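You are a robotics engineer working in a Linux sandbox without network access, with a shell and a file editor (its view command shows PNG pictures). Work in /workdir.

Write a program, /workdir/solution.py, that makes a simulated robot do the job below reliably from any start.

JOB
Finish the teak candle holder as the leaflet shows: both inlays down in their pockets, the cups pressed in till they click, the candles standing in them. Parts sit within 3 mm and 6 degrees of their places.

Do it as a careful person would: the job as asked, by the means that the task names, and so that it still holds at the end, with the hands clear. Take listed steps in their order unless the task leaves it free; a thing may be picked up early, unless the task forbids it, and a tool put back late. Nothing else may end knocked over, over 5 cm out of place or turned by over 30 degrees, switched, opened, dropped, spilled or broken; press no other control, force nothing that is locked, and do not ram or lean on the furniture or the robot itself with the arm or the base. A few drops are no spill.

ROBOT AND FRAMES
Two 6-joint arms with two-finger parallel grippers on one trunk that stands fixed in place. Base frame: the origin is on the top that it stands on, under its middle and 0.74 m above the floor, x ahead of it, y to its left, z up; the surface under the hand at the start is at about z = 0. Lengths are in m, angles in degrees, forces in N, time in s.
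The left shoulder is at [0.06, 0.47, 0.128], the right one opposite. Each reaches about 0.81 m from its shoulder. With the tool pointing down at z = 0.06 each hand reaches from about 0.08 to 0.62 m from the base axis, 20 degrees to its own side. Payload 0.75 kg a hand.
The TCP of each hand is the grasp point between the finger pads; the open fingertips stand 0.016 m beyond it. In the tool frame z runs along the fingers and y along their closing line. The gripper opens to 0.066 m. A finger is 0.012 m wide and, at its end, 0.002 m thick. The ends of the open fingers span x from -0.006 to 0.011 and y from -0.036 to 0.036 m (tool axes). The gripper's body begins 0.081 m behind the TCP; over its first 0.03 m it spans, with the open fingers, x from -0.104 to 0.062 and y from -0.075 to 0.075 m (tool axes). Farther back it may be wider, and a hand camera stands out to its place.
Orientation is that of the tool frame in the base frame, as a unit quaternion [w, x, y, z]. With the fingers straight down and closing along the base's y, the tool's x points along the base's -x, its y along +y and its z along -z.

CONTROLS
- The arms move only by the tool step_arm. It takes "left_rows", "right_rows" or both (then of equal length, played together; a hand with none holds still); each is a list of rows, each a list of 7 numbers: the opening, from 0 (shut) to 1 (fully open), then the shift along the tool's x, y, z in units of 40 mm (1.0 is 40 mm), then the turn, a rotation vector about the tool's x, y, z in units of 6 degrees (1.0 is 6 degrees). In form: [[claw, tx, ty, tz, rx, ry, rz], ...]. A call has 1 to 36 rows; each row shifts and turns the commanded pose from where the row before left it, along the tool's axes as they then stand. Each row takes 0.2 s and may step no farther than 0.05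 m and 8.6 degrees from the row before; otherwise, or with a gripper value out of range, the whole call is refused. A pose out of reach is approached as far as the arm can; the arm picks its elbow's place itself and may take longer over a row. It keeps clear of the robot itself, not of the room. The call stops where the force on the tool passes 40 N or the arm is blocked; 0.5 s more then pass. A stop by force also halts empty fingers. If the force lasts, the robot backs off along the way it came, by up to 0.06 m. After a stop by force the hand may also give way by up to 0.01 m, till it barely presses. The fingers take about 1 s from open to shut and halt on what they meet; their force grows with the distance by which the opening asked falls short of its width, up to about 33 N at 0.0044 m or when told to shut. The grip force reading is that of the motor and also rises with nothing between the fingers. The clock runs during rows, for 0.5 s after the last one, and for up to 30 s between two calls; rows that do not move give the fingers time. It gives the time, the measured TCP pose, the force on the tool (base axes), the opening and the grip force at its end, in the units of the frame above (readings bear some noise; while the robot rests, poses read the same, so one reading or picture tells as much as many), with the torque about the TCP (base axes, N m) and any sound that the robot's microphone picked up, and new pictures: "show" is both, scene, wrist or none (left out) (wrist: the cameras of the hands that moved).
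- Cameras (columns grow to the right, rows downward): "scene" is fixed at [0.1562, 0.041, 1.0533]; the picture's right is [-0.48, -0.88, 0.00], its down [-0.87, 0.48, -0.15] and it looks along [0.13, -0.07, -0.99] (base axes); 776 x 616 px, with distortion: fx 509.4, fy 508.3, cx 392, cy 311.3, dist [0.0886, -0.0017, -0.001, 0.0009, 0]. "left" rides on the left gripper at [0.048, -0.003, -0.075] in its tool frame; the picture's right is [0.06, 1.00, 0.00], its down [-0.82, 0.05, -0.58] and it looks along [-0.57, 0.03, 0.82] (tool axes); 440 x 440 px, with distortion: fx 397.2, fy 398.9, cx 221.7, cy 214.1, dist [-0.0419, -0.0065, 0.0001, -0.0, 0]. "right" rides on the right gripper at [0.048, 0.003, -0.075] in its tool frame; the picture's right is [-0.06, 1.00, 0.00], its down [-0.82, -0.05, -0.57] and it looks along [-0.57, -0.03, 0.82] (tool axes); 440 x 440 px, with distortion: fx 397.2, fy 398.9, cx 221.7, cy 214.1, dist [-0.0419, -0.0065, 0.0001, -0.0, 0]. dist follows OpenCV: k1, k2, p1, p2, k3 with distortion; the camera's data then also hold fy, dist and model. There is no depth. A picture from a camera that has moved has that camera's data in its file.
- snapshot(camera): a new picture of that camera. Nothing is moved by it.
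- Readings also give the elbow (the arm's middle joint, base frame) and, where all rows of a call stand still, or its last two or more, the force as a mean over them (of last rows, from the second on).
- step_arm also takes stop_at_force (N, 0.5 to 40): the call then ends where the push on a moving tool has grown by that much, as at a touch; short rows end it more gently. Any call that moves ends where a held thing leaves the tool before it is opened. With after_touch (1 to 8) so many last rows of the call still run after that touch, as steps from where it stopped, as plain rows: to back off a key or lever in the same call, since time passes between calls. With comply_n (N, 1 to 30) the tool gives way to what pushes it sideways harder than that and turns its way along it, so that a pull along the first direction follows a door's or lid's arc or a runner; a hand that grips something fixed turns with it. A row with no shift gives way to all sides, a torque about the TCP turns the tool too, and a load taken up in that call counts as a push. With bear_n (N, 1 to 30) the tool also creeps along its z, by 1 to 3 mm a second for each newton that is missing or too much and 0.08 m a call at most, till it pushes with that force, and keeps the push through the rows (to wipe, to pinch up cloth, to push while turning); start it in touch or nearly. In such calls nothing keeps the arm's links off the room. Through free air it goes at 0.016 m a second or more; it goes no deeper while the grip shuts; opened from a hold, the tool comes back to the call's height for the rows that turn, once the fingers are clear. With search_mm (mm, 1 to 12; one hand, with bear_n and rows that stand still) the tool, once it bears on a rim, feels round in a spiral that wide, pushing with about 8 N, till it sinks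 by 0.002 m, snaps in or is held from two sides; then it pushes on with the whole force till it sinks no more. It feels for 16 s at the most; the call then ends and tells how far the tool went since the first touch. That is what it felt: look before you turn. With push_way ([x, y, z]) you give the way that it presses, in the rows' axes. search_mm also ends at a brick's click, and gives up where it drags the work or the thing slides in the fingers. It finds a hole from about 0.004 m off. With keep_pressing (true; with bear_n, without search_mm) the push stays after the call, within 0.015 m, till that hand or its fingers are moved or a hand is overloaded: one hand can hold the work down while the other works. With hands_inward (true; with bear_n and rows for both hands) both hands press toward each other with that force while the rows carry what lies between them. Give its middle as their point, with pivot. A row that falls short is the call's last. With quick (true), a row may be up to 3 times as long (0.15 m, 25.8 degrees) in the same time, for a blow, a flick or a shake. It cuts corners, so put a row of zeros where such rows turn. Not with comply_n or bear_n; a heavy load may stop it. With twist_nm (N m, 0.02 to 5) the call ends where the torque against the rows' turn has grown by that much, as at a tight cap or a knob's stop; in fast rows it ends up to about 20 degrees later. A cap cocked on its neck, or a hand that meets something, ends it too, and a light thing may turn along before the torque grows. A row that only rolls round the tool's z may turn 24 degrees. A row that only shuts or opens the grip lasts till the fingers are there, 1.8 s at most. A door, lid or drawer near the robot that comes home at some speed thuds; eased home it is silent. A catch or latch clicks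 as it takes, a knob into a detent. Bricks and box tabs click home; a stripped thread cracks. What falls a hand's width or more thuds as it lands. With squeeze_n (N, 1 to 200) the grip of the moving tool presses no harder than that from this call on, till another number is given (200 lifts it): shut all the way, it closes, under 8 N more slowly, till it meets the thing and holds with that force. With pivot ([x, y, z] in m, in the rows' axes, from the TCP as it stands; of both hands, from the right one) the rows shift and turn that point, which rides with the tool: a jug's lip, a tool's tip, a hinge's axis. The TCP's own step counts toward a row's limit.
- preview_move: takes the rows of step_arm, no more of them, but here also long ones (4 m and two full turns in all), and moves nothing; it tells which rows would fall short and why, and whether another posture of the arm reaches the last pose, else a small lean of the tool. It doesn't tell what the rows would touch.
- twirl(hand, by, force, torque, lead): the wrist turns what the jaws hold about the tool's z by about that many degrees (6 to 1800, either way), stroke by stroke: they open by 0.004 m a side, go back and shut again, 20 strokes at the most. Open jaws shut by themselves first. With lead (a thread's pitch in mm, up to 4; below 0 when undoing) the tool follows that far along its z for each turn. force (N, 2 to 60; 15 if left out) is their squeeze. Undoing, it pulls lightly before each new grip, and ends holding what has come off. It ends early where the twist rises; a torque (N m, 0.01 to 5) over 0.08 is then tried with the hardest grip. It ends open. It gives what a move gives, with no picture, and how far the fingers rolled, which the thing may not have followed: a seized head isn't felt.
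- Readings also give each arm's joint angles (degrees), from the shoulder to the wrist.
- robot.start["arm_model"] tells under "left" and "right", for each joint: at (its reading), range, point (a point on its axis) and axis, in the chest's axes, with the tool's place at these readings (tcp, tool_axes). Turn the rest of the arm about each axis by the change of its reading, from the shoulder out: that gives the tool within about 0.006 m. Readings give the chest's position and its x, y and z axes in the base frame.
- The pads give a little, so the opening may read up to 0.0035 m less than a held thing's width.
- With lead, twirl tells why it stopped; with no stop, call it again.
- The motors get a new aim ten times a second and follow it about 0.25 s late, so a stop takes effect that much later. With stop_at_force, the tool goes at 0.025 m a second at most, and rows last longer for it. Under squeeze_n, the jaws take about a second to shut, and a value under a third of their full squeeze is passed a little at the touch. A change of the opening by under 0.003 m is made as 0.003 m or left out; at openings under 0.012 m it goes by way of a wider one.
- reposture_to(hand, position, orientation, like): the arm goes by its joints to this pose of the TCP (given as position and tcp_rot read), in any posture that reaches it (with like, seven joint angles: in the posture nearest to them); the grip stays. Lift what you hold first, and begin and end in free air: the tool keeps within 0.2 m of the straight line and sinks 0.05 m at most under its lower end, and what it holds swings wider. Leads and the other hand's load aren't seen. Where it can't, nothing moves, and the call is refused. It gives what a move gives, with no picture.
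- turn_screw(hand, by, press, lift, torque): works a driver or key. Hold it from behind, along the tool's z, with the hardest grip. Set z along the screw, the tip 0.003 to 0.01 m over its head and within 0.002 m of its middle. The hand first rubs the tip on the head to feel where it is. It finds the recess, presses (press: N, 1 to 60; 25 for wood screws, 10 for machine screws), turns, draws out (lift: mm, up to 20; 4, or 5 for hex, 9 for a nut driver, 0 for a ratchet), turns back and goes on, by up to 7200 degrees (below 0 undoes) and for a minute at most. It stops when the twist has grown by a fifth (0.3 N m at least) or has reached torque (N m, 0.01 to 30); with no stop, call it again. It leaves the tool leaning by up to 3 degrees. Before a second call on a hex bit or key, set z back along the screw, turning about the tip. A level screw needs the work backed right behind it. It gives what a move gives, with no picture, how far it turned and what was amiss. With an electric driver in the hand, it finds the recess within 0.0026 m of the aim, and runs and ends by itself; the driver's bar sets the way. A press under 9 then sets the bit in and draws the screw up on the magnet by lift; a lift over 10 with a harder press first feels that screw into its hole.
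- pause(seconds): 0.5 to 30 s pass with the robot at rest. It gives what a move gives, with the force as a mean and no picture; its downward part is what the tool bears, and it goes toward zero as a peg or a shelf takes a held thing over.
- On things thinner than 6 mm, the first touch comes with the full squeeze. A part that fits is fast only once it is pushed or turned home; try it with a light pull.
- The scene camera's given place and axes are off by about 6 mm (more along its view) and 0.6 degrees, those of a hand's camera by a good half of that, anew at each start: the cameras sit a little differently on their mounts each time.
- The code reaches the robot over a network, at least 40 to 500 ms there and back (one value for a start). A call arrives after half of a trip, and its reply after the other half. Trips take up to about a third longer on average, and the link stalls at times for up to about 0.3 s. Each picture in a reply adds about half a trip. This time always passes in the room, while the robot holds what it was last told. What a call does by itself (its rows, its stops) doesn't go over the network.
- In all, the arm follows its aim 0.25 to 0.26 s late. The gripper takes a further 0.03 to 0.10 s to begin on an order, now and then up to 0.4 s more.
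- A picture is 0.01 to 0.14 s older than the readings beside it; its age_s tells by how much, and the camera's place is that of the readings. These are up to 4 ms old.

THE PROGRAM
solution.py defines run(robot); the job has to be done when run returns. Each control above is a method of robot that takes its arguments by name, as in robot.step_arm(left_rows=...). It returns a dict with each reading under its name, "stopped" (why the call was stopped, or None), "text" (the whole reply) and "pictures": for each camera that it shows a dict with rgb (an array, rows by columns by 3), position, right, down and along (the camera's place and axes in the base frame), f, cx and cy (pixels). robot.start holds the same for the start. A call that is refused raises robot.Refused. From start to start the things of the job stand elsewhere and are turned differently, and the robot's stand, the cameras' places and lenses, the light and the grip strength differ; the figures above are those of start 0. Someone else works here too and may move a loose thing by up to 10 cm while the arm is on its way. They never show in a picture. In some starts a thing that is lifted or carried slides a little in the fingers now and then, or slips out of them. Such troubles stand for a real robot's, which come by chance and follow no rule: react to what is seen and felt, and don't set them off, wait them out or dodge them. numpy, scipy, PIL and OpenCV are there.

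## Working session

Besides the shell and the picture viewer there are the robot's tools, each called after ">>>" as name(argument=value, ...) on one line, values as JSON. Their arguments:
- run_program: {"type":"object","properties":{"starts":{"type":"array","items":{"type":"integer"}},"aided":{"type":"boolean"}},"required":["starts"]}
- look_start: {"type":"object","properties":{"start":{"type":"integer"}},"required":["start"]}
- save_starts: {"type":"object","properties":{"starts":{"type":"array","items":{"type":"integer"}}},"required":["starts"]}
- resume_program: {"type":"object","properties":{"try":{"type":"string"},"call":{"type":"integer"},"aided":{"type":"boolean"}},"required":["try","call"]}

Start 0 reads:
t: 0.0
left_position: [0.2713, 0.1003, 0.2833]
left_tcp_rot: [-0.005, 0.002, 1.0, 0.009]
left_ft_force: [-1.1, -0.4, 0.1]
left_moment: [-0.01, 0.02, 0.01]
left_opening: 0.0661
left_finger_force: 0.0
left_joint angles: [60.2, 16.4, 0.0, 57.3, 0.0, 107.4, 60.0]
left_elbow: [0.1299, 0.3471, 0.399]
right_position: [0.3157, -0.158, 0.2573]
right_tcp_rot: [-0.006, -0.003, 1.0, -0.006]
right_ft_force: [0.5, 0.5, 0.0]
right_moment: [-0.01, 0.01, -0.01]
right_opening: 0.0661
right_finger_force: 0.1
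right_joint angles: [50.6, 9.9, 0.0, 71.8, 0.1, 99.4, 50.3]
right_elbow: [0.13, -0.3849, 0.413]
chest position: [-0.0001, -0.0001, 0.1281]
chest axes: [[1.0, 0.0, 0.0], [0.0, 1.0, 0.0], [0.0, 0.0, 1.0]]
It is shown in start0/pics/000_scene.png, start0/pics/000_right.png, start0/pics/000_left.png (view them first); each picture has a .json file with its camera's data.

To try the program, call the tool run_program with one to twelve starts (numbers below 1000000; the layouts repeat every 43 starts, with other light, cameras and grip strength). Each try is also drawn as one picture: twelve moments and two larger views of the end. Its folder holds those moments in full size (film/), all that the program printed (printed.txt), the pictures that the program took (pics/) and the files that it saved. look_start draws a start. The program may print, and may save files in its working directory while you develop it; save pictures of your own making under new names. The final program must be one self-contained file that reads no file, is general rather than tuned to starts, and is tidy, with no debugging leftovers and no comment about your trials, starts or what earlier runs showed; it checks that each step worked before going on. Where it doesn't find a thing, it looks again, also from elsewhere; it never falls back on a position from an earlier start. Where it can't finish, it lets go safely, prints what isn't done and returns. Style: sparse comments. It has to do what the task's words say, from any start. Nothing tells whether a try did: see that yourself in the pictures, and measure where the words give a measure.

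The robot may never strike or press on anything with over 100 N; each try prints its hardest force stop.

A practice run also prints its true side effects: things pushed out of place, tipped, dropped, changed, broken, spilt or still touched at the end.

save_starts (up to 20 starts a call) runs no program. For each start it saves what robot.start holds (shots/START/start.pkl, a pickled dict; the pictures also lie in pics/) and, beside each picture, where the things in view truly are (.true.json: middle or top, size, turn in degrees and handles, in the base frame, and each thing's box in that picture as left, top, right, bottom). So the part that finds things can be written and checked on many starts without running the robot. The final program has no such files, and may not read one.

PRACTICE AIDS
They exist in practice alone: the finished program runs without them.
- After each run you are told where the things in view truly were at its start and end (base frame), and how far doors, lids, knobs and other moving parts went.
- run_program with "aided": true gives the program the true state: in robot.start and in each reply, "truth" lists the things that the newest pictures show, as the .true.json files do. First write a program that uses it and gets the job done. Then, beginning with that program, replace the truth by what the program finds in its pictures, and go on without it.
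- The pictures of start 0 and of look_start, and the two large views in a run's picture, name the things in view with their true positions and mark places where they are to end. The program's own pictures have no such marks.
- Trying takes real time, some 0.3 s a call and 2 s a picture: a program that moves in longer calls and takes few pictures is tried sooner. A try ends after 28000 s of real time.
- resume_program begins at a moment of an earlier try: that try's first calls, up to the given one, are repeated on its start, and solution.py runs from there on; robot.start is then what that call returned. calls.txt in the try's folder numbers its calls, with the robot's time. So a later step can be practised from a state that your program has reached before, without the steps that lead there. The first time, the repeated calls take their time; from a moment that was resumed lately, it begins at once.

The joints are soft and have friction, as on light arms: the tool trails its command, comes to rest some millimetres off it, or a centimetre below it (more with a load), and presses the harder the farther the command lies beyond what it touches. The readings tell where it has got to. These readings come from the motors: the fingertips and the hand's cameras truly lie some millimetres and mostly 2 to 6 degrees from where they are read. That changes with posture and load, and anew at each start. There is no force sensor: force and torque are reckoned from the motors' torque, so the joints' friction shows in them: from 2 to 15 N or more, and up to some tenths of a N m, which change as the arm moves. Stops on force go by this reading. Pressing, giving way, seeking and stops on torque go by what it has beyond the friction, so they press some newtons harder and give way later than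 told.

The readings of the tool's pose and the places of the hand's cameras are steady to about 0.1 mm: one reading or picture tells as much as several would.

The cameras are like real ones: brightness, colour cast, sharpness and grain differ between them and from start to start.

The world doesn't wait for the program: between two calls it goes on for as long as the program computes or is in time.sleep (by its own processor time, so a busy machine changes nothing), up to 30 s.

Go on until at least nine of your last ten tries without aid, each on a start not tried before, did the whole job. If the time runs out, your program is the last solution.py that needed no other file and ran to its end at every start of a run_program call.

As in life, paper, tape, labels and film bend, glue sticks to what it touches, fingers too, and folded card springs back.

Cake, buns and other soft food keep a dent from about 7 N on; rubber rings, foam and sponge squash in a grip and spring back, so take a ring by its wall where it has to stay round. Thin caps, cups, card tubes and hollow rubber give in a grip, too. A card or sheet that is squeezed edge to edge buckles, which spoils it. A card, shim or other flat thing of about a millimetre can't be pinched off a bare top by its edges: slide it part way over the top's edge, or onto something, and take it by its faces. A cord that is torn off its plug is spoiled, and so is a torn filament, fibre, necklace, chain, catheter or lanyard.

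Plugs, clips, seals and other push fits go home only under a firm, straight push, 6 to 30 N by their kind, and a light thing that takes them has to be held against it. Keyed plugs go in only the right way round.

```bash
cd /workdir; ls -laR . | head -50; cat start0/pics/*.json; nproc; free -g; python3 -V
```

```text
.:
total 16
drwxr-xr-x  4 agent agent 4096 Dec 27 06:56 .
drwxr-xr-x 22 root  root  4096 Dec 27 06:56 ..
drwxr-xr-x  2 agent agent 4096 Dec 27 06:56 pics
drwxr-xr-x  3 agent agent 4096 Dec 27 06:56 start0

./pics:
total 8
drwxr-xr-x 2 agent agent 4096 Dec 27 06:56 .
drwxr-xr-x 4 agent agent 4096 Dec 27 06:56 ..

./start0:
total 12
drwxr-xr-x 3 agent agent 4096 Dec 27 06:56 .
drwxr-xr-x 4 agent agent 4096 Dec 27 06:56 ..
drwxr-xr-x 2 agent agent 4096 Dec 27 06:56 pics

./start0/pics:
total 1060
drwxr-xr-x 2 agent agent   4096 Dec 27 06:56 .
drwxr-xr-x 3 agent agent   4096 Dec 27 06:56 ..
-rw-r--r-- 1 agent agent    275 Jan  1  1970 000_left.json
-rw-r--r-- 1 agent agent 207496 Jan  1  1970 000_left.png
-rw-r--r-- 1 agent agent    277 Jan  1  1970 000_right.json
-rw-r--r-- 1 agent agent 279390 Jan  1  1970 000_right.png
-rw-r--r-- 1 agent agent    276 Jan  1  1970 000_scene.json
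-rw-r--r-- 1 agent agent 571456 Jan  1  1970 000_scene.png
{"position": [0.2248, 0.0971, 0.3593], "right": [-0.0559, 0.9983, 0.0178], "down": [0.8226, 0.0359, 0.5676], "along": [0.5659, 0.0463, -0.8232], "f": 397.2, "cx": 221.7, "cy": 214.1, "fy": 398.9, "dist": [-0.0419, -0.0065, 0.0001, -0.0, 0], "model": "radial", "age_s": 0.041}{"position": [0.2681, -0.1546, 0.3326], "right": [0.0535, 0.9984, -0.0135], "down": [0.824, -0.0365, 0.5653], "along": [0.5639, -0.0414, -0.8248], "f": 397.2, "cx": 221.7, "cy": 214.1, "fy": 398.9, "dist": [-0.0419, -0.0065, 0.0001, -0.0, 0], "model": "radial", "age_s": 0.053}{"position": [0.1562, 0.041, 1.0533], "right": [-0.4811, -0.8767, 0.0], "down": [-0.8669, 0.4757, -0.1491], "along": [0.1307, -0.0717, -0.9888], "f": 509.4, "cx": 392.0, "cy": 311.3, "fy": 508.3, "dist": [0.0886, -0.0017, -0.001, 0.0009, 0], "model": "radial", "age_s": 0.026}2
               total        used        free      shared  buff/cache   available
Mem:               3           0           3           0           0           3
Swap:              0           0           0
Python 3.13.15
```

View /workdir/start0/pics/000_scene.png

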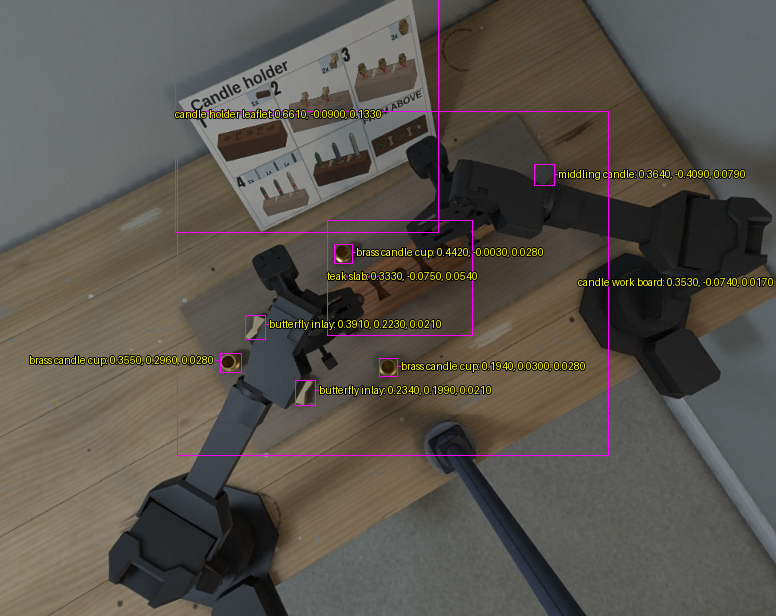

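View /workdir/start0/pics/000_right.png

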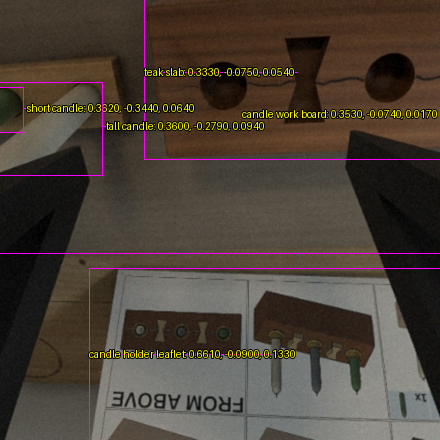

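View /workdir/start0/pics/000_left.png

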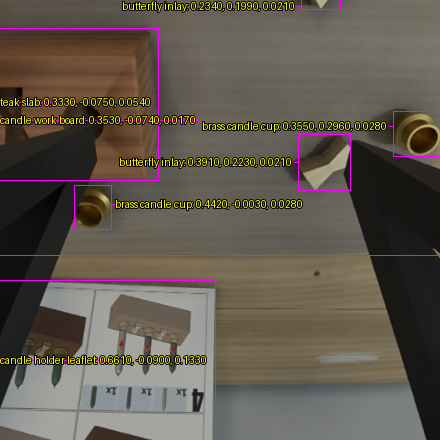

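>>> save_starts(starts=[0,1,2,3,4,5,6,7,8,9,10,11,12,13,14,15,16,17,18,19])

```text
shots/0: start.pkl, pics/000_scene.true.json, pics/000_right.true.json, pics/000_left.true.json
shots/1: start.pkl, pics/000_scene.true.json, pics/000_right.true.json, pics/000_left.true.json
shots/2: start.pkl, pics/000_scene.true.json, pics/000_right.true.json, pics/000_left.true.json
shots/3: start.pkl, pics/000_scene.true.json, pics/000_right.true.json, pics/000_left.true.json
shots/4: start.pkl, pics/000_scene.true.json, pics/000_right.true.json, pics/000_left.true.json
shots/5: start.pkl, pics/000_scene.true.json, pics/000_right.true.json, pics/000_left.true.json
shots/6: start.pkl, pics/000_scene.true.json, pics/000_right.true.json, pics/000_left.true.json
shots/7: start.pkl, pics/000_scene.true.json, pics/000_right.true.json, pics/000_left.true.json
shots/8: start.pkl, pics/000_scene.true.json, pics/000_right.true.json, pics/000_left.true.json
shots/9: start.pkl, pics/000_scene.true.json, pics/000_right.true.json, pics/000_left.true.json
shots/10: start.pkl, pics/000_scene.true.json, pics/000_right.true.json, pics/000_left.true.json
shots/11: start.pkl, pics/000_scene.true.json, pics/000_right.true.json, pics/000_left.true.json
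shots/12: start.pkl, pics/000_scene.true.json, pics/000_right.true.json, pics/000_left.true.json
shots/13: start.pkl, pics/000_scene.true.json, pics/000_right.true.json, pics/000_left.true.json
shots/14: start.pkl, pics/000_scene.true.json, pics/000_right.true.json, pics/000_left.true.json
shots/15: start.pkl, pics/000_scene.true.json, pics/000_right.true.json, pics/000_left.true.json
shots/16: start.pkl, pics/000_scene.true.json, pics/000_right.true.json, pics/000_left.true.json
shots/17: start.pkl, pics/000_scene.true.json, pics/000_right.true.json, pics/000_left.true.json
shots/18: start.pkl, pics/000_scene.true.json, pics/000_right.true.json, pics/000_left.true.json
shots/19: start.pkl, pics/000_scene.true.json, pics/000_right.true.json, pics/000_left.true.json
```

>>> look_start(start=1)

```text
t: 0.0
left_position: [0.3208, 0.2692, 0.2838]
left_tcp_rot: [-0.007, 0.002, 1.0, 0.005]
left_ft_force: [-0.1, -0.1, -0.1]
left_moment: [0.0, 0.05, -0.02]
left_opening: 0.066
left_finger_force: 0.0
left_joint angles: [37.6, -4.2, 0.0, 84.3, 0.0, 101.0, 37.4]
left_elbow: [0.0901, 0.447, 0.432]
right_position: [0.2851, -0.0308, 0.2564]
right_tcp_rot: [-0.006, -0.005, 1.0, -0.01]
right_ft_force: [0.4, 0.2, 1.0]
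right_moment: [0.02, -0.01, 0.01]
right_opening: 0.066
right_finger_force: 0.2
right_joint angles: [62.8, 35.4, 0.0, 31.5, 0.1, 114.4, 62.2]
right_elbow: [0.1621, -0.2719, 0.338]
chest position: [0.0001, -0.0, 0.1281]
chest axes: [[1.0, 0.0, 0.0], [0.0, 1.0, 0.0], [0.0, 0.0, 1.0]]
pictures: runs/002_start1/pics/000_scene.png, runs/002_start1/pics/000_right.png, runs/002_start1/pics/000_left.png
```

```bash
cd /workdir; ls -R shots/0 runs; for f in shots/0/pics/*.true.json; do echo $f; cat $f; echo; done; python3 -c "
import pickle
s=pickle.load(open('shots/0/start.pkl','rb'))
for k,v in s.items():
    if k=='pictures':
        for c,p in v.items(): print(c,{a:(b.shape if a=='rgb' else b) for a,b in p.items()})
    else: print(k,':',v)
"; pip list 2>/dev/null
```

```text
runs:
002_start1

runs/002_start1:
pics

runs/002_start1/pics:
000_left.json
000_left.png
000_right.json
000_right.png
000_scene.json
000_scene.png

shots/0:
pics
start.pkl

shots/0/pics:
000_left.json
000_left.png
000_left.true.json
000_right.json
000_right.png
000_right.true.json
000_scene.json
000_scene.png
000_scene.true.json
shots/0/pics/000_left.true.json
{"time_s": 0.0, "things": [{"name": "teak slab", "centre": [0.333, -0.075, 0.054], "size": [0.27, 0.09, 0.09], "yaw": -88.0, "tilt": 0, "foot_top_z": [0.009, 0.099], "box": [-9, 28, 158, 180]}, {"name": "butterfly inlay", "centre": [0.391, 0.223, 0.021], "size": [0.024, 0.048, 0.024], "yaw": -140.0, "tilt": 0, "foot_top_z": [0.009, 0.033], "box": [298, 134, 350, 190]}, {"name": "butterfly inlay", "centre": [0.234, 0.199, 0.021], "size": [0.024, 0.048, 0.024], "yaw": 41.0, "tilt": 0, "foot_top_z": [0.009, 0.033], "box": [301, -17, 340, 9]}, {"name": "short candle", "centre": [0.362, -0.344, 0.064], "size": [0.022, 0.022, 0.11], "yaw": -88.0, "tilt":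 0, "foot_top_z": [0.009, 0.119]}, {"name": "middling candle", "centre": [0.364, -0.409, 0.079], "size": [0.022, 0.022, 0.14], "yaw": -88.0, "tilt": 0, "foot_top_z": [0.009, 0.149]}, {"name": "tall candle", "centre": [0.36, -0.279, 0.094], "size": [0.022, 0.022, 0.17], "yaw": -88.0, "tilt": 0, "foot_top_z": [0.009, 0.179]}, {"name": "brass candle cup", "centre": [0.442, -0.003, 0.028], "size": [0.036, 0.034, 0.037], "yaw": -58.0, "tilt": 0, "foot_top_z": [0.009, 0.046], "box": [74, 185, 111, 229]}, {"name": "brass candle cup", "centre": [0.194, 0.03, 0.028], "size": [0.036, 0.034, 0.037], "yaw": -95.0, "tilt": 0, "foot_top_z": [0.009, 0.046]}, {"name": "brass candle cup", "centre": [0.355, 0.296, 0.028], "size": [0.036, 0.034, 0.037], "yaw": 46.0, "tilt": 0, "foot_top_z": [0.009, 0.046], "box": [393, 111, 440, 156]}, {"name": "candle work board", "centre": [0.353, -0.074, 0.017], "size": [0.82, 0.34, 0.033], "yaw": -88.0, "tilt": 0, "foot_top_z": [0.0, 0.033], "box": [-9, -13, 452, 255]}, {"name": "candle holder leaflet", "centre": [0.661, -0.09, 0.133], "size": [0.42, 0.193, 0.265], "yaw": -92.0, "tilt": 0, "foot_top_z": [0.0, 0.265], "box": [-8, 280, 215, 445]}]}
shots/0/pics/000_right.true.json
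{"time_s": 0.0, "things": [{"name": "teak slab", "centre": [0.333, -0.075, 0.054], "size": [0.27, 0.09, 0.09], "yaw": -88.0, "tilt": 0, "foot_top_z": [0.009, 0.099], "box": [144, -17, 452, 159]}, {"name": "butterfly inlay", "centre": [0.391, 0.223, 0.021], "size": [0.024, 0.048, 0.024], "yaw": -140.0, "tilt": 0, "foot_top_z": [0.009, 0.033]}, {"name": "butterfly inlay", "centre": [0.234, 0.199, 0.021], "size": [0.024, 0.048, 0.024], "yaw": 41.0, "tilt": 0, "foot_top_z": [0.009, 0.033]}, {"name": "short candle", "centre": [0.362, -0.344, 0.064], "size": [0.022, 0.022, 0.11], "yaw": -88.0, "tilt": 0, "foot_top_z": [0.009, 0.119], "box": [-8, 87, 23, 132]}, {"name": "middling candle", "centre": [0.364, -0.409, 0.079], "size": [0.022, 0.022, 0.14], "yaw": -88.0, "tilt": 0, "foot_top_z": [0.009, 0.149]}, {"name": "tall candle", "centre": [0.36, -0.279, 0.094], "size": [0.022, 0.022, 0.17], "yaw": -88.0, "tilt": 0, "foot_top_z": [0.009, 0.179], "box": [-9, 82, 102, 175]}, {"name": "brass candle cup", "centre": [0.442, -0.003, 0.028], "size": [0.036, 0.034, 0.037], "yaw": -58.0, "tilt": 0, "foot_top_z": [0.009, 0.046]}, {"name": "brass candle cup", "centre": [0.194, 0.03, 0.028], "size": [0.036, 0.034, 0.037], "yaw": -95.0, "tilt": 0, "foot_top_z": [0.009, 0.046]}, {"name": "brass candle cup", "centre": [0.355, 0.296, 0.028], "size": [0.036, 0.034, 0.037], "yaw": 46.0, "tilt": 0, "foot_top_z": [0.009, 0.046]}, {"name": "candle work board", "centre": [0.353, -0.074, 0.017], "size": [0.82, 0.34, 0.033], "yaw": -88.0, "tilt": 0, "foot_top_z": [0.0, 0.033], "box": [-9, -13, 452, 253]}, {"name": "candle holder leaflet", "centre": [0.661, -0.09, 0.133], "size": [0.42, 0.193, 0.265], "yaw": -92.0, "tilt": 0, "foot_top_z": [0.0, 0.265], "box": [89, 268, 452, 444]}]}
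shots/0/pics/000_scene.true.json
{"time_s": 0.0, "things": [{"name": "teak slab", "centre": [0.333, -0.075, 0.054], "size": [0.27, 0.09, 0.09], "yaw": -88.0, "tilt": 0, "foot_top_z": [0.009, 0.099], "box": [327, 220, 472, 335]}, {"name": "butterfly inlay", "centre": [0.391, 0.223, 0.021], "size": [0.024, 0.048, 0.024], "yaw": -140.0, "tilt": 0, "foot_top_z": [0.009, 0.033], "box": [245, 315, 265, 339]}, {"name": "butterfly inlay", "centre": [0.234, 0.199, 0.021], "size": [0.024, 0.048, 0.024], "yaw": 41.0, "tilt": 0, "foot_top_z": [0.009, 0.033], "box": [295, 380, 315, 405]}, {"name": "short candle", "centre": [0.362, -0.344, 0.064], "size": [0.022, 0.022, 0.11], "yaw": -88.0, "tilt": 0, "foot_top_z": [0.009, 0.119]}, {"name": "middling candle", "centre": [0.364, -0.409, 0.079], "size": [0.022, 0.022, 0.14], "yaw": -88.0, "tilt": 0, "foot_top_z": [0.009, 0.149], "box": [534, 164, 554, 185]}, {"name": "tall candle", "centre": [0.36, -0.279, 0.094], "size": [0.022, 0.022, 0.17], "yaw": -88.0, "tilt": 0, "foot_top_z": [0.009, 0.179]}, {"name": "brass candle cup", "centre": [0.442, -0.003, 0.028], "size": [0.036, 0.034, 0.037], "yaw": -58.0, "tilt": 0, "foot_top_z": [0.009, 0.046], "box": [334, 244, 352, 263]}, {"name": "brass candle cup", "centre": [0.194, 0.03, 0.028], "size": [0.036, 0.034, 0.037], "yaw": -95.0, "tilt": 0, "foot_top_z": [0.009, 0.046], "box": [379, 358, 397, 376]}, {"name": "brass candle cup", "centre": [0.355, 0.296, 0.028], "size": [0.036, 0.034, 0.037], "yaw": 46.0, "tilt": 0, "foot_top_z": [0.009, 0.046], "box": [220, 353, 241, 372]}, {"name": "candle work board", "centre": [0.353, -0.074, 0.017], "size": [0.82, 0.34, 0.033], "yaw": -88.0, "tilt": 0, "foot_top_z": [0.0, 0.033], "box": [177, 111, 608, 455]}, {"name": "candle holder leaflet", "centre":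 [0.661, -0.09, 0.133], "size": [0.42, 0.193, 0.265], "yaw": -92.0, "tilt": 0, "foot_top_z": [0.0, 0.265], "box": [175, -4, 438, 232]}]}
stopped : None
text : t: 0.0
left_position: [0.2713, 0.1003, 0.2833]
left_tcp_rot: [-0.005, 0.002, 1.0, 0.009]
left_ft_force: [-1.1, -0.4, 0.1]
left_moment: [-0.01, 0.02, 0.01]
left_opening: 0.0661
left_finger_force: 0.0
left_joint angles: [60.2, 16.4, 0.0, 57.3, 0.0, 107.4, 60.0]
left_elbow: [0.1299, 0.3471, 0.399]
right_position: [0.3157, -0.158, 0.2573]
right_tcp_rot: [-0.006, -0.003, 1.0, -0.006]
right_ft_force: [0.5, 0.5, 0.0]
right_moment: [-0.01, 0.01, -0.01]
right_opening: 0.0661
right_finger_force: 0.1
right_joint angles: [50.6, 9.9, 0.0, 71.8, 0.1, 99.4, 50.3]
right_elbow: [0.13, -0.3849, 0.413]
chest position: [-0.0001, -0.0001, 0.1281]
chest axes: [[1.0, 0.0, 0.0], [0.0, 1.0, 0.0], [0.0, 0.0, 1.0]]
t : 0.0
left_position : [0.2713, 0.1003, 0.2833]
left_tcp_rot : [-0.005, 0.002, 1.0, 0.009]
left_ft_force : [-1.1, -0.4, 0.1]
left_moment : [-0.01, 0.02, 0.01]
left_opening : 0.0661
left_finger_force : 0.0
left_joint angles : [60.2, 16.4, 0.0, 57.3, 0.0, 107.4, 60.0]
left_elbow : [0.1299, 0.3471, 0.399]
right_position : [0.3157, -0.158, 0.2573]
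right_tcp_rot : [-0.006, -0.003, 1.0, -0.006]
right_ft_force : [0.5, 0.5, 0.0]
right_moment : [-0.01, 0.01, -0.01]
right_opening : 0.0661
right_finger_force : 0.1
right_joint angles : [50.6, 9.9, 0.0, 71.8, 0.1, 99.4, 50.3]
right_elbow : [0.13, -0.3849, 0.413]
chest position : [-0.0001, -0.0001, 0.1281]
chest axes : [[1.0, 0.0, 0.0], [0.0, 1.0, 0.0], [0.0, 0.0, 1.0]]
scene {'position': array([0.1562, 0.041 , 1.0533]), 'right': array([-0.4811, -0.8767,  0.    ]), 'down': array([-0.8669,  0.4757, -0.1491]), 'along': array([ 0.1307, -0.0717, -0.9888]), 'f': 509.4, 'cx': 392.0, 'cy': 311.3, 'fy': 508.3, 'dist': array([ 0.0886, -0.0017, -0.001 ,  0.0009,  0.    ]), 'model': 'radial', 'age_s': 0.026, 'rgb': (616, 776, 3)}
right {'position': array([ 0.2681, -0.1546,  0.3326]), 'right': array([ 0.0535,  0.9984, -0.0135]), 'down': array([ 0.824 , -0.0365,  0.5653]), 'along': array([ 0.5639, -0.0414, -0.8248]), 'f': 397.2, 'cx': 221.7, 'cy': 214.1, 'fy': 398.9, 'dist': array([-0.0419, -0.0065,  0.0001, -0.    ,  0.    ]), 'model': 'radial', 'age_s': 0.053, 'rgb': (440, 440, 3)}
left {'position': array([0.2248, 0.0971, 0.3593]), 'right': array([-0.0559,  0.9983,  0.0178]), 'down': array([0.8226, 0.0359, 0.5676]), 'along': array([ 0.5659,  0.0463, -0.8232]), 'f': 397.2, 'cx': 221.7, 'cy': 214.1, 'fy': 398.9, 'dist': array([-0.0419, -0.0065,  0.0001, -0.    ,  0.    ]), 'model': 'radial', 'age_s': 0.041, 'rgb': (440, 440, 3)}
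arm_model : {'left': {'at': [60.24, 16.44, 0.0, 57.3, 0.04, 107.42, 59.96], 'range': [[-175.0, 175.0], [-104.0, 70.0], [0.0, 0.0], [2.0, 178.0], [-175.0, 175.0], [-105.0, 126.0], [-175.0, 175.0]], 'point': [[0.06, 0.47, -0.048], [0.06, 0.47, 0.0], [0.06, 0.47, 0.0], [0.1305, 0.3467, 0.2709], [0.2258, 0.18, 0.3269], [0.2734, 0.0967, 0.3549], [0.2723, 0.0985, 0.2502]], 'axis': [[0.0, 0.0, -1.0], [0.8681, 0.4964, 0.0], [0.0, 0.0, 0.0], [0.8681, 0.4964, 0.0], [-0.4765, 0.8334, -0.28], [0.8682, 0.4962, -0.0006], [0.0106, -0.0173, 0.9998]], 'slides': [False, False, False, False, False, False, False], 'tcp': [0.2714, 0.1002, 0.1552], 'tool_axes': [[-0.9999, 0.0042, 0.0099], [0.0044, 0.9998, 0.0173], [-0.0098, 0.0173, -0.9998]]}, 'right': {'at': [50.62, 9.89, 0.0, 71.75, 0.12, 99.4, 50.27], 'range': [[-175.0, 175.0], [-104.0, 70.0], [0.0, 0.0], [2.0, 178.0], [-175.0, 175.0], [-105.0, 126.0], [-175.0, 175.0]], 'point': [[0.06, -0.47, -0.048], [0.06, -0.47, 0.0], [0.06, -0.47, 0.0], [0.1299, -0.3848, 0.2853], [0.2555, -0.2319, 0.3144], [0.3183, -0.1554, 0.3289], [0.3169, -0.1568, 0.2242]], 'axis': [[0.0, 0.0, 1.0], [-0.7729, 0.6345, 0.0], [0.0, 0.0, 0.0], [-0.7729, 0.6345, 0.0], [0.6278, 0.7647, 0.1453], [-0.7731, 0.6343, 0.0021], [-0.0132, -0.0128, -0.9998]], 'slides': [False, False, False, False, False, False, False], 'tcp': [0.3157, -0.158, 0.1292], 'tool_axes': [[-0.9999, -0.0054, 0.0125], [-0.0056, 0.9999, -0.0127], [-0.0124, -0.0128, -0.9998]]}}
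```

View /workdir/runs/002_start1/pics/000_scene.png

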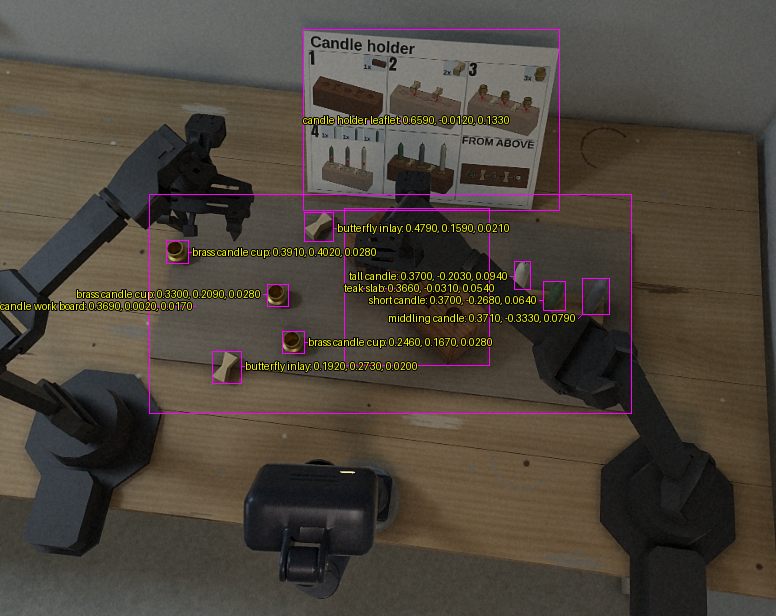

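>>> save_starts(starts=[20,21,22,23,24,25,26,27,28,29,30,31,32,33,34,35,36,37,38,39])

```text
shots/20: start.pkl, pics/000_scene.true.json, pics/000_right.true.json, pics/000_left.true.json
shots/21: start.pkl, pics/000_scene.true.json, pics/000_right.true.json, pics/000_left.true.json
shots/22: start.pkl, pics/000_scene.true.json, pics/000_right.true.json, pics/000_left.true.json
shots/23: start.pkl, pics/000_scene.true.json, pics/000_right.true.json, pics/000_left.true.json
shots/24: start.pkl, pics/000_scene.true.json, pics/000_right.true.json, pics/000_left.true.json
shots/25: start.pkl, pics/000_scene.true.json, pics/000_right.true.json, pics/000_left.true.json
shots/26: start.pkl, pics/000_scene.true.json, pics/000_right.true.json, pics/000_left.true.json
shots/27: start.pkl, pics/000_scene.true.json, pics/000_right.true.json, pics/000_left.true.json
shots/28: start.pkl, pics/000_scene.true.json, pics/000_right.true.json, pics/000_left.true.json
shots/29: start.pkl, pics/000_scene.true.json, pics/000_right.true.json, pics/000_left.true.json
shots/30: start.pkl, pics/000_scene.true.json, pics/000_right.true.json, pics/000_left.true.json
shots/31: start.pkl, pics/000_scene.true.json, pics/000_right.true.json, pics/000_left.true.json
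shots/32: start.pkl, pics/000_scene.true.json, pics/000_right.true.json, pics/000_left.true.json
shots/33: start.pkl, pics/000_scene.true.json, pics/000_right.true.json, pics/000_left.true.json
shots/34: start.pkl, pics/000_scene.true.json, pics/000_right.true.json, pics/000_left.true.json
shots/35: start.pkl, pics/000_scene.true.json, pics/000_right.true.json, pics/000_left.true.json
shots/36: start.pkl, pics/000_scene.true.json, pics/000_right.true.json, pics/000_left.true.json
shots/37: start.pkl, pics/000_scene.true.json, pics/000_right.true.json, pics/000_left.true.json
shots/38: start.pkl, pics/000_scene.true.json, pics/000_right.true.json, pics/000_left.true.json
shots/39: start.pkl, pics/000_scene.true.json, pics/000_right.true.json, pics/000_left.true.json
```

>>> save_starts(starts=[40,41,42,43,44,45,46,47,48,49,50,51,52,53,54,55,56,57,58,59])

```text
shots/40: start.pkl, pics/000_scene.true.json, pics/000_right.true.json, pics/000_left.true.json
shots/41: start.pkl, pics/000_scene.true.json, pics/000_right.true.json, pics/000_left.true.json
shots/42: start.pkl, pics/000_scene.true.json, pics/000_right.true.json, pics/000_left.true.json
shots/43: start.pkl, pics/000_scene.true.json, pics/000_right.true.json, pics/000_left.true.json
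shots/44: start.pkl, pics/000_scene.true.json, pics/000_right.true.json, pics/000_left.true.json
shots/45: start.pkl, pics/000_scene.true.json, pics/000_right.true.json, pics/000_left.true.json
shots/46: start.pkl, pics/000_scene.true.json, pics/000_right.true.json, pics/000_left.true.json
shots/47: start.pkl, pics/000_scene.true.json, pics/000_right.true.json, pics/000_left.true.json
shots/48: start.pkl, pics/000_scene.true.json, pics/000_right.true.json, pics/000_left.true.json
shots/49: start.pkl, pics/000_scene.true.json, pics/000_right.true.json, pics/000_left.true.json
shots/50: start.pkl, pics/000_scene.true.json, pics/000_right.true.json, pics/000_left.true.json
shots/51: start.pkl, pics/000_scene.true.json, pics/000_right.true.json, pics/000_left.true.json
shots/52: start.pkl, pics/000_scene.true.json, pics/000_right.true.json, pics/000_left.true.json
shots/53: start.pkl, pics/000_scene.true.json, pics/000_right.true.json, pics/000_left.true.json
shots/54: start.pkl, pics/000_scene.true.json, pics/000_right.true.json, pics/000_left.true.json
shots/55: start.pkl, pics/000_scene.true.json, pics/000_right.true.json, pics/000_left.true.json
shots/56: start.pkl, pics/000_scene.true.json, pics/000_right.true.json, pics/000_left.true.json
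shots/57: start.pkl, pics/000_scene.true.json, pics/000_right.true.json, pics/000_left.true.json
shots/58: start.pkl, pics/000_scene.true.json, pics/000_right.true.json, pics/000_left.true.json
shots/59: start.pkl, pics/000_scene.true.json, pics/000_right.true.json, pics/000_left.true.json
```

```bash
cd /workdir; cat > summ.py <<'E'
import json,pickle,numpy as np
for i in range(60):
    T=json.load(open(f'shots/{i}/pics/000_scene.true.json'))['things']
    s=pickle.load(open(f'shots/{i}/start.pkl','rb'))
    o=[]
    for t in T:
        n=t['name'].split()
        nm={'teak':'S','butterfly':'I','short':'s','middling':'m','tall':'t','brass':'C'}.get(n[0],n[-1][0].upper())
        c=t['centre']
        o.append(f"{nm}({c[0]*1000:.0f},{c[1]*1000:.0f}"+(f",{t['yaw']:.0f}" if nm in 'SBL' else '')+")")
    print(i,' '.join(o))
import collections
d=collections.defaultdict(collections.Counter)
for i in range(60):
    T=json.load(open(f'shots/{i}/pics/000_scene.true.json'))['things']
    for t in T: d[t['name']][(tuple(t['size']),tuple(t['foot_top_z']),t['tilt'])]+=1
for k,v in d.items(): print(k,dict(v))
E
python3 summ.py
python3 - <<'E'
from PIL import Image
for k in range(4):
    W=Image.new('RGB',(4*500,3*397))
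    for j in range(12):
        im=Image.open(f'/workdir/shots/{k*12+j}/pics/000_scene.png').resize((500,397))
        W.paste(im,((j%4)*500,(j//4)*397))
    W.save(f'/workdir/pics/m{k}.png')
E
```

```text
0 S(333,-75,-88) I(391,223) I(234,199) s(362,-344) m(364,-409) t(360,-279) C(442,-3) C(194,30) C(355,296) B(353,-74,-88) L(661,-90,-92)
1 S(366,-31,-131) I(479,159) I(192,273) s(370,-268) m(371,-333) t(370,-203) C(246,167) C(330,209) C(391,402) B(369,2,-90) L(659,-12,-88)
2 S(349,-73,-91) I(425,-88) I(254,250) s(365,-344) m(364,-409) t(366,-279) C(451,174) C(171,74) C(289,144) B(369,-74,-91) L(662,-65,-90)
3 S(392,-84,-37) I(411,146) I(166,252) s(370,-311) m(369,-376) t(370,-246) C(202,89) C(262,100) C(169,166) B(370,-41,-90) L(662,-15,-90)
4 S(413,-16,122) I(334,293) s(347,-274) m(345,-339) t(349,-209) C(231,133) C(468,241) C(364,382) B(356,-4,-92) L(662,-15,-90)
5 S(303,-72,-9) I(207,206) I(281,299) s(376,-294) m(378,-358) t(374,-229) C(433,263) C(354,275) C(339,116) B(368,-24,-88) L(665,3,-90)
6 S(348,-79,23) I(276,214) I(299,312) s(353,-276) m(354,-341) t(352,-211) C(238,94) C(441,222) C(428,307) B(348,-6,-89) L(662,39,-88)
7 S(397,-22,35) I(239,152) I(169,300) s(345,-295) m(342,-360) t(348,-230) C(447,220) C(414,280) C(404,348) B(357,-25,-93) L(662,-15,-90)
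8 S(448,-190,-89) I(225,115) I(321,423) s(373,-283) m(372,-348) t(373,-218) C(313,182) C(469,60) C(450,337) B(374,-13,-90) L(662,-15,-90)
9 S(460,-63,111) I(465,263) I(206,234) s(373,-337) m(374,-402) t(372,-272) C(226,-177) C(447,150) C(212,158) B(369,-67,-89) L(668,-29,-90)
10 S(467,-53,-88) I(271,120) I(321,272) s(375,-288) m(374,-353) t(375,-223) C(440,150) C(445,288) C(350,370) B(376,-18,-90) L(667,6,-89)
11 S(309,28,57) I(481,59) I(239,304) s(373,-253) m(374,-318) t(373,-188) C(336,206) C(407,230) C(398,355) B(372,17,-90) L(662,35,-90)
12 S(232,-127,-56) I(231,164) I(194,226) s(372,-285) m(372,-350) t(372,-220) C(334,206) C(449,206) C(428,137) B(372,-15,-90) L(665,76,-89)
13 S(349,-47,-89) I(439,268) I(202,243) s(374,-317) m(376,-382) t(373,-252) C(458,-56) C(454,91) C(332,261) B(369,-47,-89) L(662,-27,-90)
14 S(350,62,-165) I(388,427) I(215,275) s(367,-259) m(368,-324) t(367,-194) C(344,252) C(447,197) C(413,351) B(367,11,-90) L(652,56,-91)
15 S(457,-198,-89) I(444,340) I(314,260) s(372,-285) m(372,-350) t(372,-220) C(289,98) C(471,52) C(337,376) B(372,-15,-90) L(666,-56,-91)
16 S(328,-51,-91) I(396,346) I(238,332) s(343,-321) m(341,-386) t(344,-256) C(431,269) C(457,43) C(411,-32) B(348,-51,-91) L(642,32,-90)
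17 S(369,-35,-57) I(452,338) I(299,348) s(360,-267) m(358,-332) t(361,-202) C(222,222) C(255,157) C(175,130) B(365,3,-91) L(662,-33,-92)
18 S(202,155,-177) I(228,-64) I(258,395) s(370,-227) m(370,-292) t(369,-162) C(398,279) C(479,280) C(453,75) B(367,43,-89)
19 S(387,-147,179) I(483,273) I(305,214) s(360,-298) m(358,-363) t(362,-233) C(369,289) C(457,348) C(478,149) B(368,-28,-92) L(662,-15,-90)
20 S(450,23,80) I(193,162) I(206,287) s(372,-335) m(372,-400) t(372,-270) C(343,106) C(382,377) C(430,226) B(372,-65,-90) L(658,-30,-90)
21 S(331,-95,-7) I(370,41) I(190,277) s(361,-306) m(360,-371) t(362,-241) C(438,60) C(473,218) C(436,159) B(365,-36,-91) L(662,-15,-90)
22 S(311,29,167) I(336,-85) I(229,330) s(356,-282) m(356,-347) t(357,-217) C(320,237) C(339,385) C(430,186) B(358,-12,-90) L(664,31,-91)
23 S(259,81,-177) I(484,188) I(271,215) s(377,-315) m(378,-380) t(376,-250) C(336,273) C(476,127) C(421,342) B(373,-45,-89)
24 S(451,-12,-80) I(239,163) I(265,270) s(349,-337) m(349,-402) t(348,-272) C(347,-52) C(413,303) C(354,300) B(347,-67,-90) L(643,-61,-88)
25 S(373,-55,145) I(471,197) I(315,312) m(334,-344) t(341,-214) C(197,172) C(423,117) C(471,268) B(352,-9,-93) L(662,-15,-90)
26 S(395,-9,105) I(409,211) I(236,384) s(368,-249) m(367,-314) t(369,-184) C(449,390) C(179,257) C(471,189) B(371,21,-91) L(669,1,-90)
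27 S(355,-43,32) I(205,223) I(199,280) s(364,-241) m(365,-306) t(364,-176) C(419,389) C(467,230) C(249,167) B(362,29,-89) L(662,35,-90)
28 S(253,-143,112) I(314,169) I(185,286) s(372,-285) m(372,-350) t(372,-220) C(479,258) C(474,93) C(334,424) B(372,-15,-90) L(663,24,-91)
29 S(242,-191,84) I(202,340) s(371,-291) m(372,-356) t(370,-226) C(481,-69) C(447,39) C(474,205) B(367,-21,-89) L(662,-15,-90)
30 S(312,-10,74) I(491,292) I(246,366) s(376,-266) m(376,-331) t(377,-201) C(267,243) C(464,81) C(464,22) B(378,4,-90) L(662,35,-90)
31 S(334,-49,-93) I(356,217) I(231,235) s(342,-320) m(340,-385) t(345,-255) C(427,-91) C(438,17) C(384,336) B(354,-50,-93) L(662,-15,-90)
32 S(384,33,-165) I(187,216) I(259,392) s(350,-246) m(348,-311) t(352,-181) C(235,166) C(419,280) C(336,202) B(357,24,-92) L(656,-67,-89)
33 S(330,-29,86) I(463,36) I(259,259) s(353,-273) m(351,-338) t(355,-208) C(171,204) C(445,134) C(346,279) B(361,-3,-92) L(658,-17,-90)
34 S(273,-177,95) I(394,396) I(208,333) s(368,-267) m(369,-332) t(368,-202) C(429,-83) C(468,120) C(372,34) B(365,3,-89) L(658,97,-90)
35 S(303,-80,-35) I(412,136) I(298,342) s(373,-300) m(373,-365) t(372,-235) C(481,27) C(335,223) C(413,270) B(369,-30,-89) L(660,-21,-91)
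36 S(302,-49,2) I(275,208) I(267,389) s(353,-237) m(354,-302) t(352,-172) C(290,121) C(363,269) C(375,156) B(348,33,-89) L(657,40,-87)
37 S(347,-44,2) I(396,89) I(90,232) s(372,-285) m(372,-350) t(372,-220) C(458,255) C(338,381) C(257,91) B(372,-15,-90) L(662,-15,-90)
38 S(318,-20,172) I(281,234) I(256,402) s(372,-261) m(374,-326) t(369,-196) C(346,353) C(441,103) C(222,148) B(362,8,-88) L(662,35,-90)
39 S(342,-123,175) I(216,83) I(213,243) s(347,-336) m(347,-401) t(348,-271) C(434,272) C(407,1) C(445,88) B(349,-66,-90) L(645,-135,-90)
40 S(343,-34,-92) I(440,-16) I(254,280) s(354,-304) m(353,-369) t(356,-239) C(261,88) C(427,175) C(279,164) B(363,-34,-92) L(667,-5,-89)
41 S(338,-21,86) I(418,394) I(322,335) s(368,-262) m(369,-327) t(368,-197) C(220,141) C(258,243) C(409,221) B(366,8,-90) L(665,-35,-90)
42 S(398,49,160) I(440,356) I(310,423) s(373,-282) m(372,-347) t(373,-217) C(345,336) C(442,251) C(174,144) B(375,-12,-90)
43 S(333,-75,-88) I(391,223) I(234,199) s(362,-344) m(364,-409) t(360,-279) C(442,-3) C(194,30) C(355,296) B(353,-74,-88) L(661,-90,-92)
44 S(366,-31,-131) I(479,159) I(192,273) s(370,-268) m(371,-333) t(370,-203) C(246,167) C(330,209) C(391,402) B(369,2,-90) L(659,-12,-88)
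45 S(349,-74,-91) I(425,-88) I(254,250) s(365,-344) m(364,-409) t(366,-279) C(451,174) C(171,74) C(289,143) B(369,-74,-91) L(662,-65,-90)
46 S(392,-84,-37) I(411,146) I(166,252) s(370,-311) m(370,-376) t(370,-246) C(202,89) C(262,101) C(169,166) B(370,-41,-90) L(662,-15,-90)
47 S(413,-16,122) I(334,293) I(217,306) s(347,-274) m(345,-339) t(349,-209) C(231,133) C(468,241) C(364,382) B(356,-4,-92) L(662,-15,-90)
48 S(303,-72,-9) I(207,205) I(281,299) s(376,-294) m(378,-359) t(374,-229) C(434,263) C(354,275) C(339,115) B(368,-24,-88) L(665,3,-90)
49 S(348,-79,23) I(276,214) I(299,312) s(353,-276) m(354,-341) t(352,-211) C(238,94) C(441,222) C(428,307) B(348,-6,-89) L(662,39,-88)
50 S(397,-22,35) I(239,151) I(170,300) s(345,-295) m(342,-360) t(348,-230) C(447,220) C(414,280) C(404,348) B(357,-25,-93) L(662,-15,-90)
51 S(448,-190,-89) I(225,114) I(321,423) s(372,-283) m(372,-348) t(373,-218) C(313,182) C(469,60) C(450,337) B(374,-13,-90) L(662,-15,-90)
52 S(460,-62,111) I(465,263) I(206,234) s(373,-337) m(374,-402) t(372,-272) C(226,-177) C(447,150) C(212,158) B(369,-67,-89) L(668,-29,-90)
53 S(467,-54,-88) I(271,120) I(321,272) s(375,-288) m(374,-353) t(375,-223) C(440,150) C(445,288) C(351,370) B(376,-18,-90) L(667,6,-89)
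54 S(309,28,57) I(481,59) I(239,304) s(373,-253) m(374,-318) t(373,-188) C(336,206) C(407,230) C(398,355) B(372,17,-90) L(662,35,-90)
55 S(232,-127,-56) I(231,164) I(194,226) s(372,-285) m(372,-350) t(372,-220) C(334,206) C(449,206) C(428,137) B(372,-15,-90) L(665,76,-89)
56 S(349,-47,-89) I(439,268) I(202,243) s(374,-317) m(376,-382) t(373,-252) C(458,-56) C(454,91) C(332,261) B(369,-47,-89) L(662,-27,-90)
57 S(350,62,-165) I(388,427) I(215,275) s(367,-260) m(367,-325) t(367,-195) C(344,252) C(447,196) C(413,350) B(367,10,-90) L(652,56,-91)
58 S(457,-198,-89) I(444,340) I(314,260) s(372,-285) m(372,-350) t(372,-220) C(289,98) C(471,52) C(337,376) B(372,-15,-90) L(666,-57,-91)
59 S(328,-51,-91) I(396,346) I(238,332) s(343,-321) m(341,-386) t(344,-256) C(431,269) C(457,43) C(411,-32) B(348,-51,-91) L(642,32,-90)
teak slab {((0.27, 0.09, 0.09), (0.009, 0.099), 0): 60}
butterfly inlay {((0.024, 0.048, 0.024), (0.009, 0.033), 0): 100, ((0.024, 0.048, 0.024), (0.0, 0.041), 21): 2, ((0.024, 0.048, 0.024), (0.0, 0.024), 90): 7, ((0.024, 0.048, 0.024), (-0.001, 0.038), 22): 2, ((0.024, 0.048, 0.024), (0.0, 0.04), 19): 2, ((0.024, 0.048, 0.024), (0.0, 0.038), 18): 1, ((0.024, 0.048, 0.024), (0.0, 0.038), 17): 1, ((0.024, 0.048, 0.024), (0.0, 0.035), 13): 1, ((0.024, 0.048, 0.024), (0.0, 0.04), 22): 1, ((0.024, 0.048, 0.024), (0.0, 0.024), 0): 1}
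short candle {((0.022, 0.022, 0.11), (0.009, 0.119), 0): 59}
middling candle {((0.022, 0.022, 0.14), (0.009, 0.149), 0): 60}
tall candle {((0.022, 0.022, 0.17), (0.009, 0.179), 0): 60}
brass candle cup {((0.036, 0.034, 0.037), (0.009, 0.046), 0): 170, ((0.036, 0.034, 0.037), (-0.009, 0.043), 77): 5, ((0.036, 0.034, 0.037), (-0.011, 0.045), 76): 2, ((0.036, 0.034, 0.037), (-0.008, 0.042), 73): 1, ((0.036, 0.034, 0.037), (-0.004, 0.038), 77): 2}
candle work board {((0.82, 0.34, 0.033), (0.0, 0.033), 0): 60}
candle holder leaflet {((0.42, 0.193, 0.265), (0.0, 0.265), 0): 57}
```

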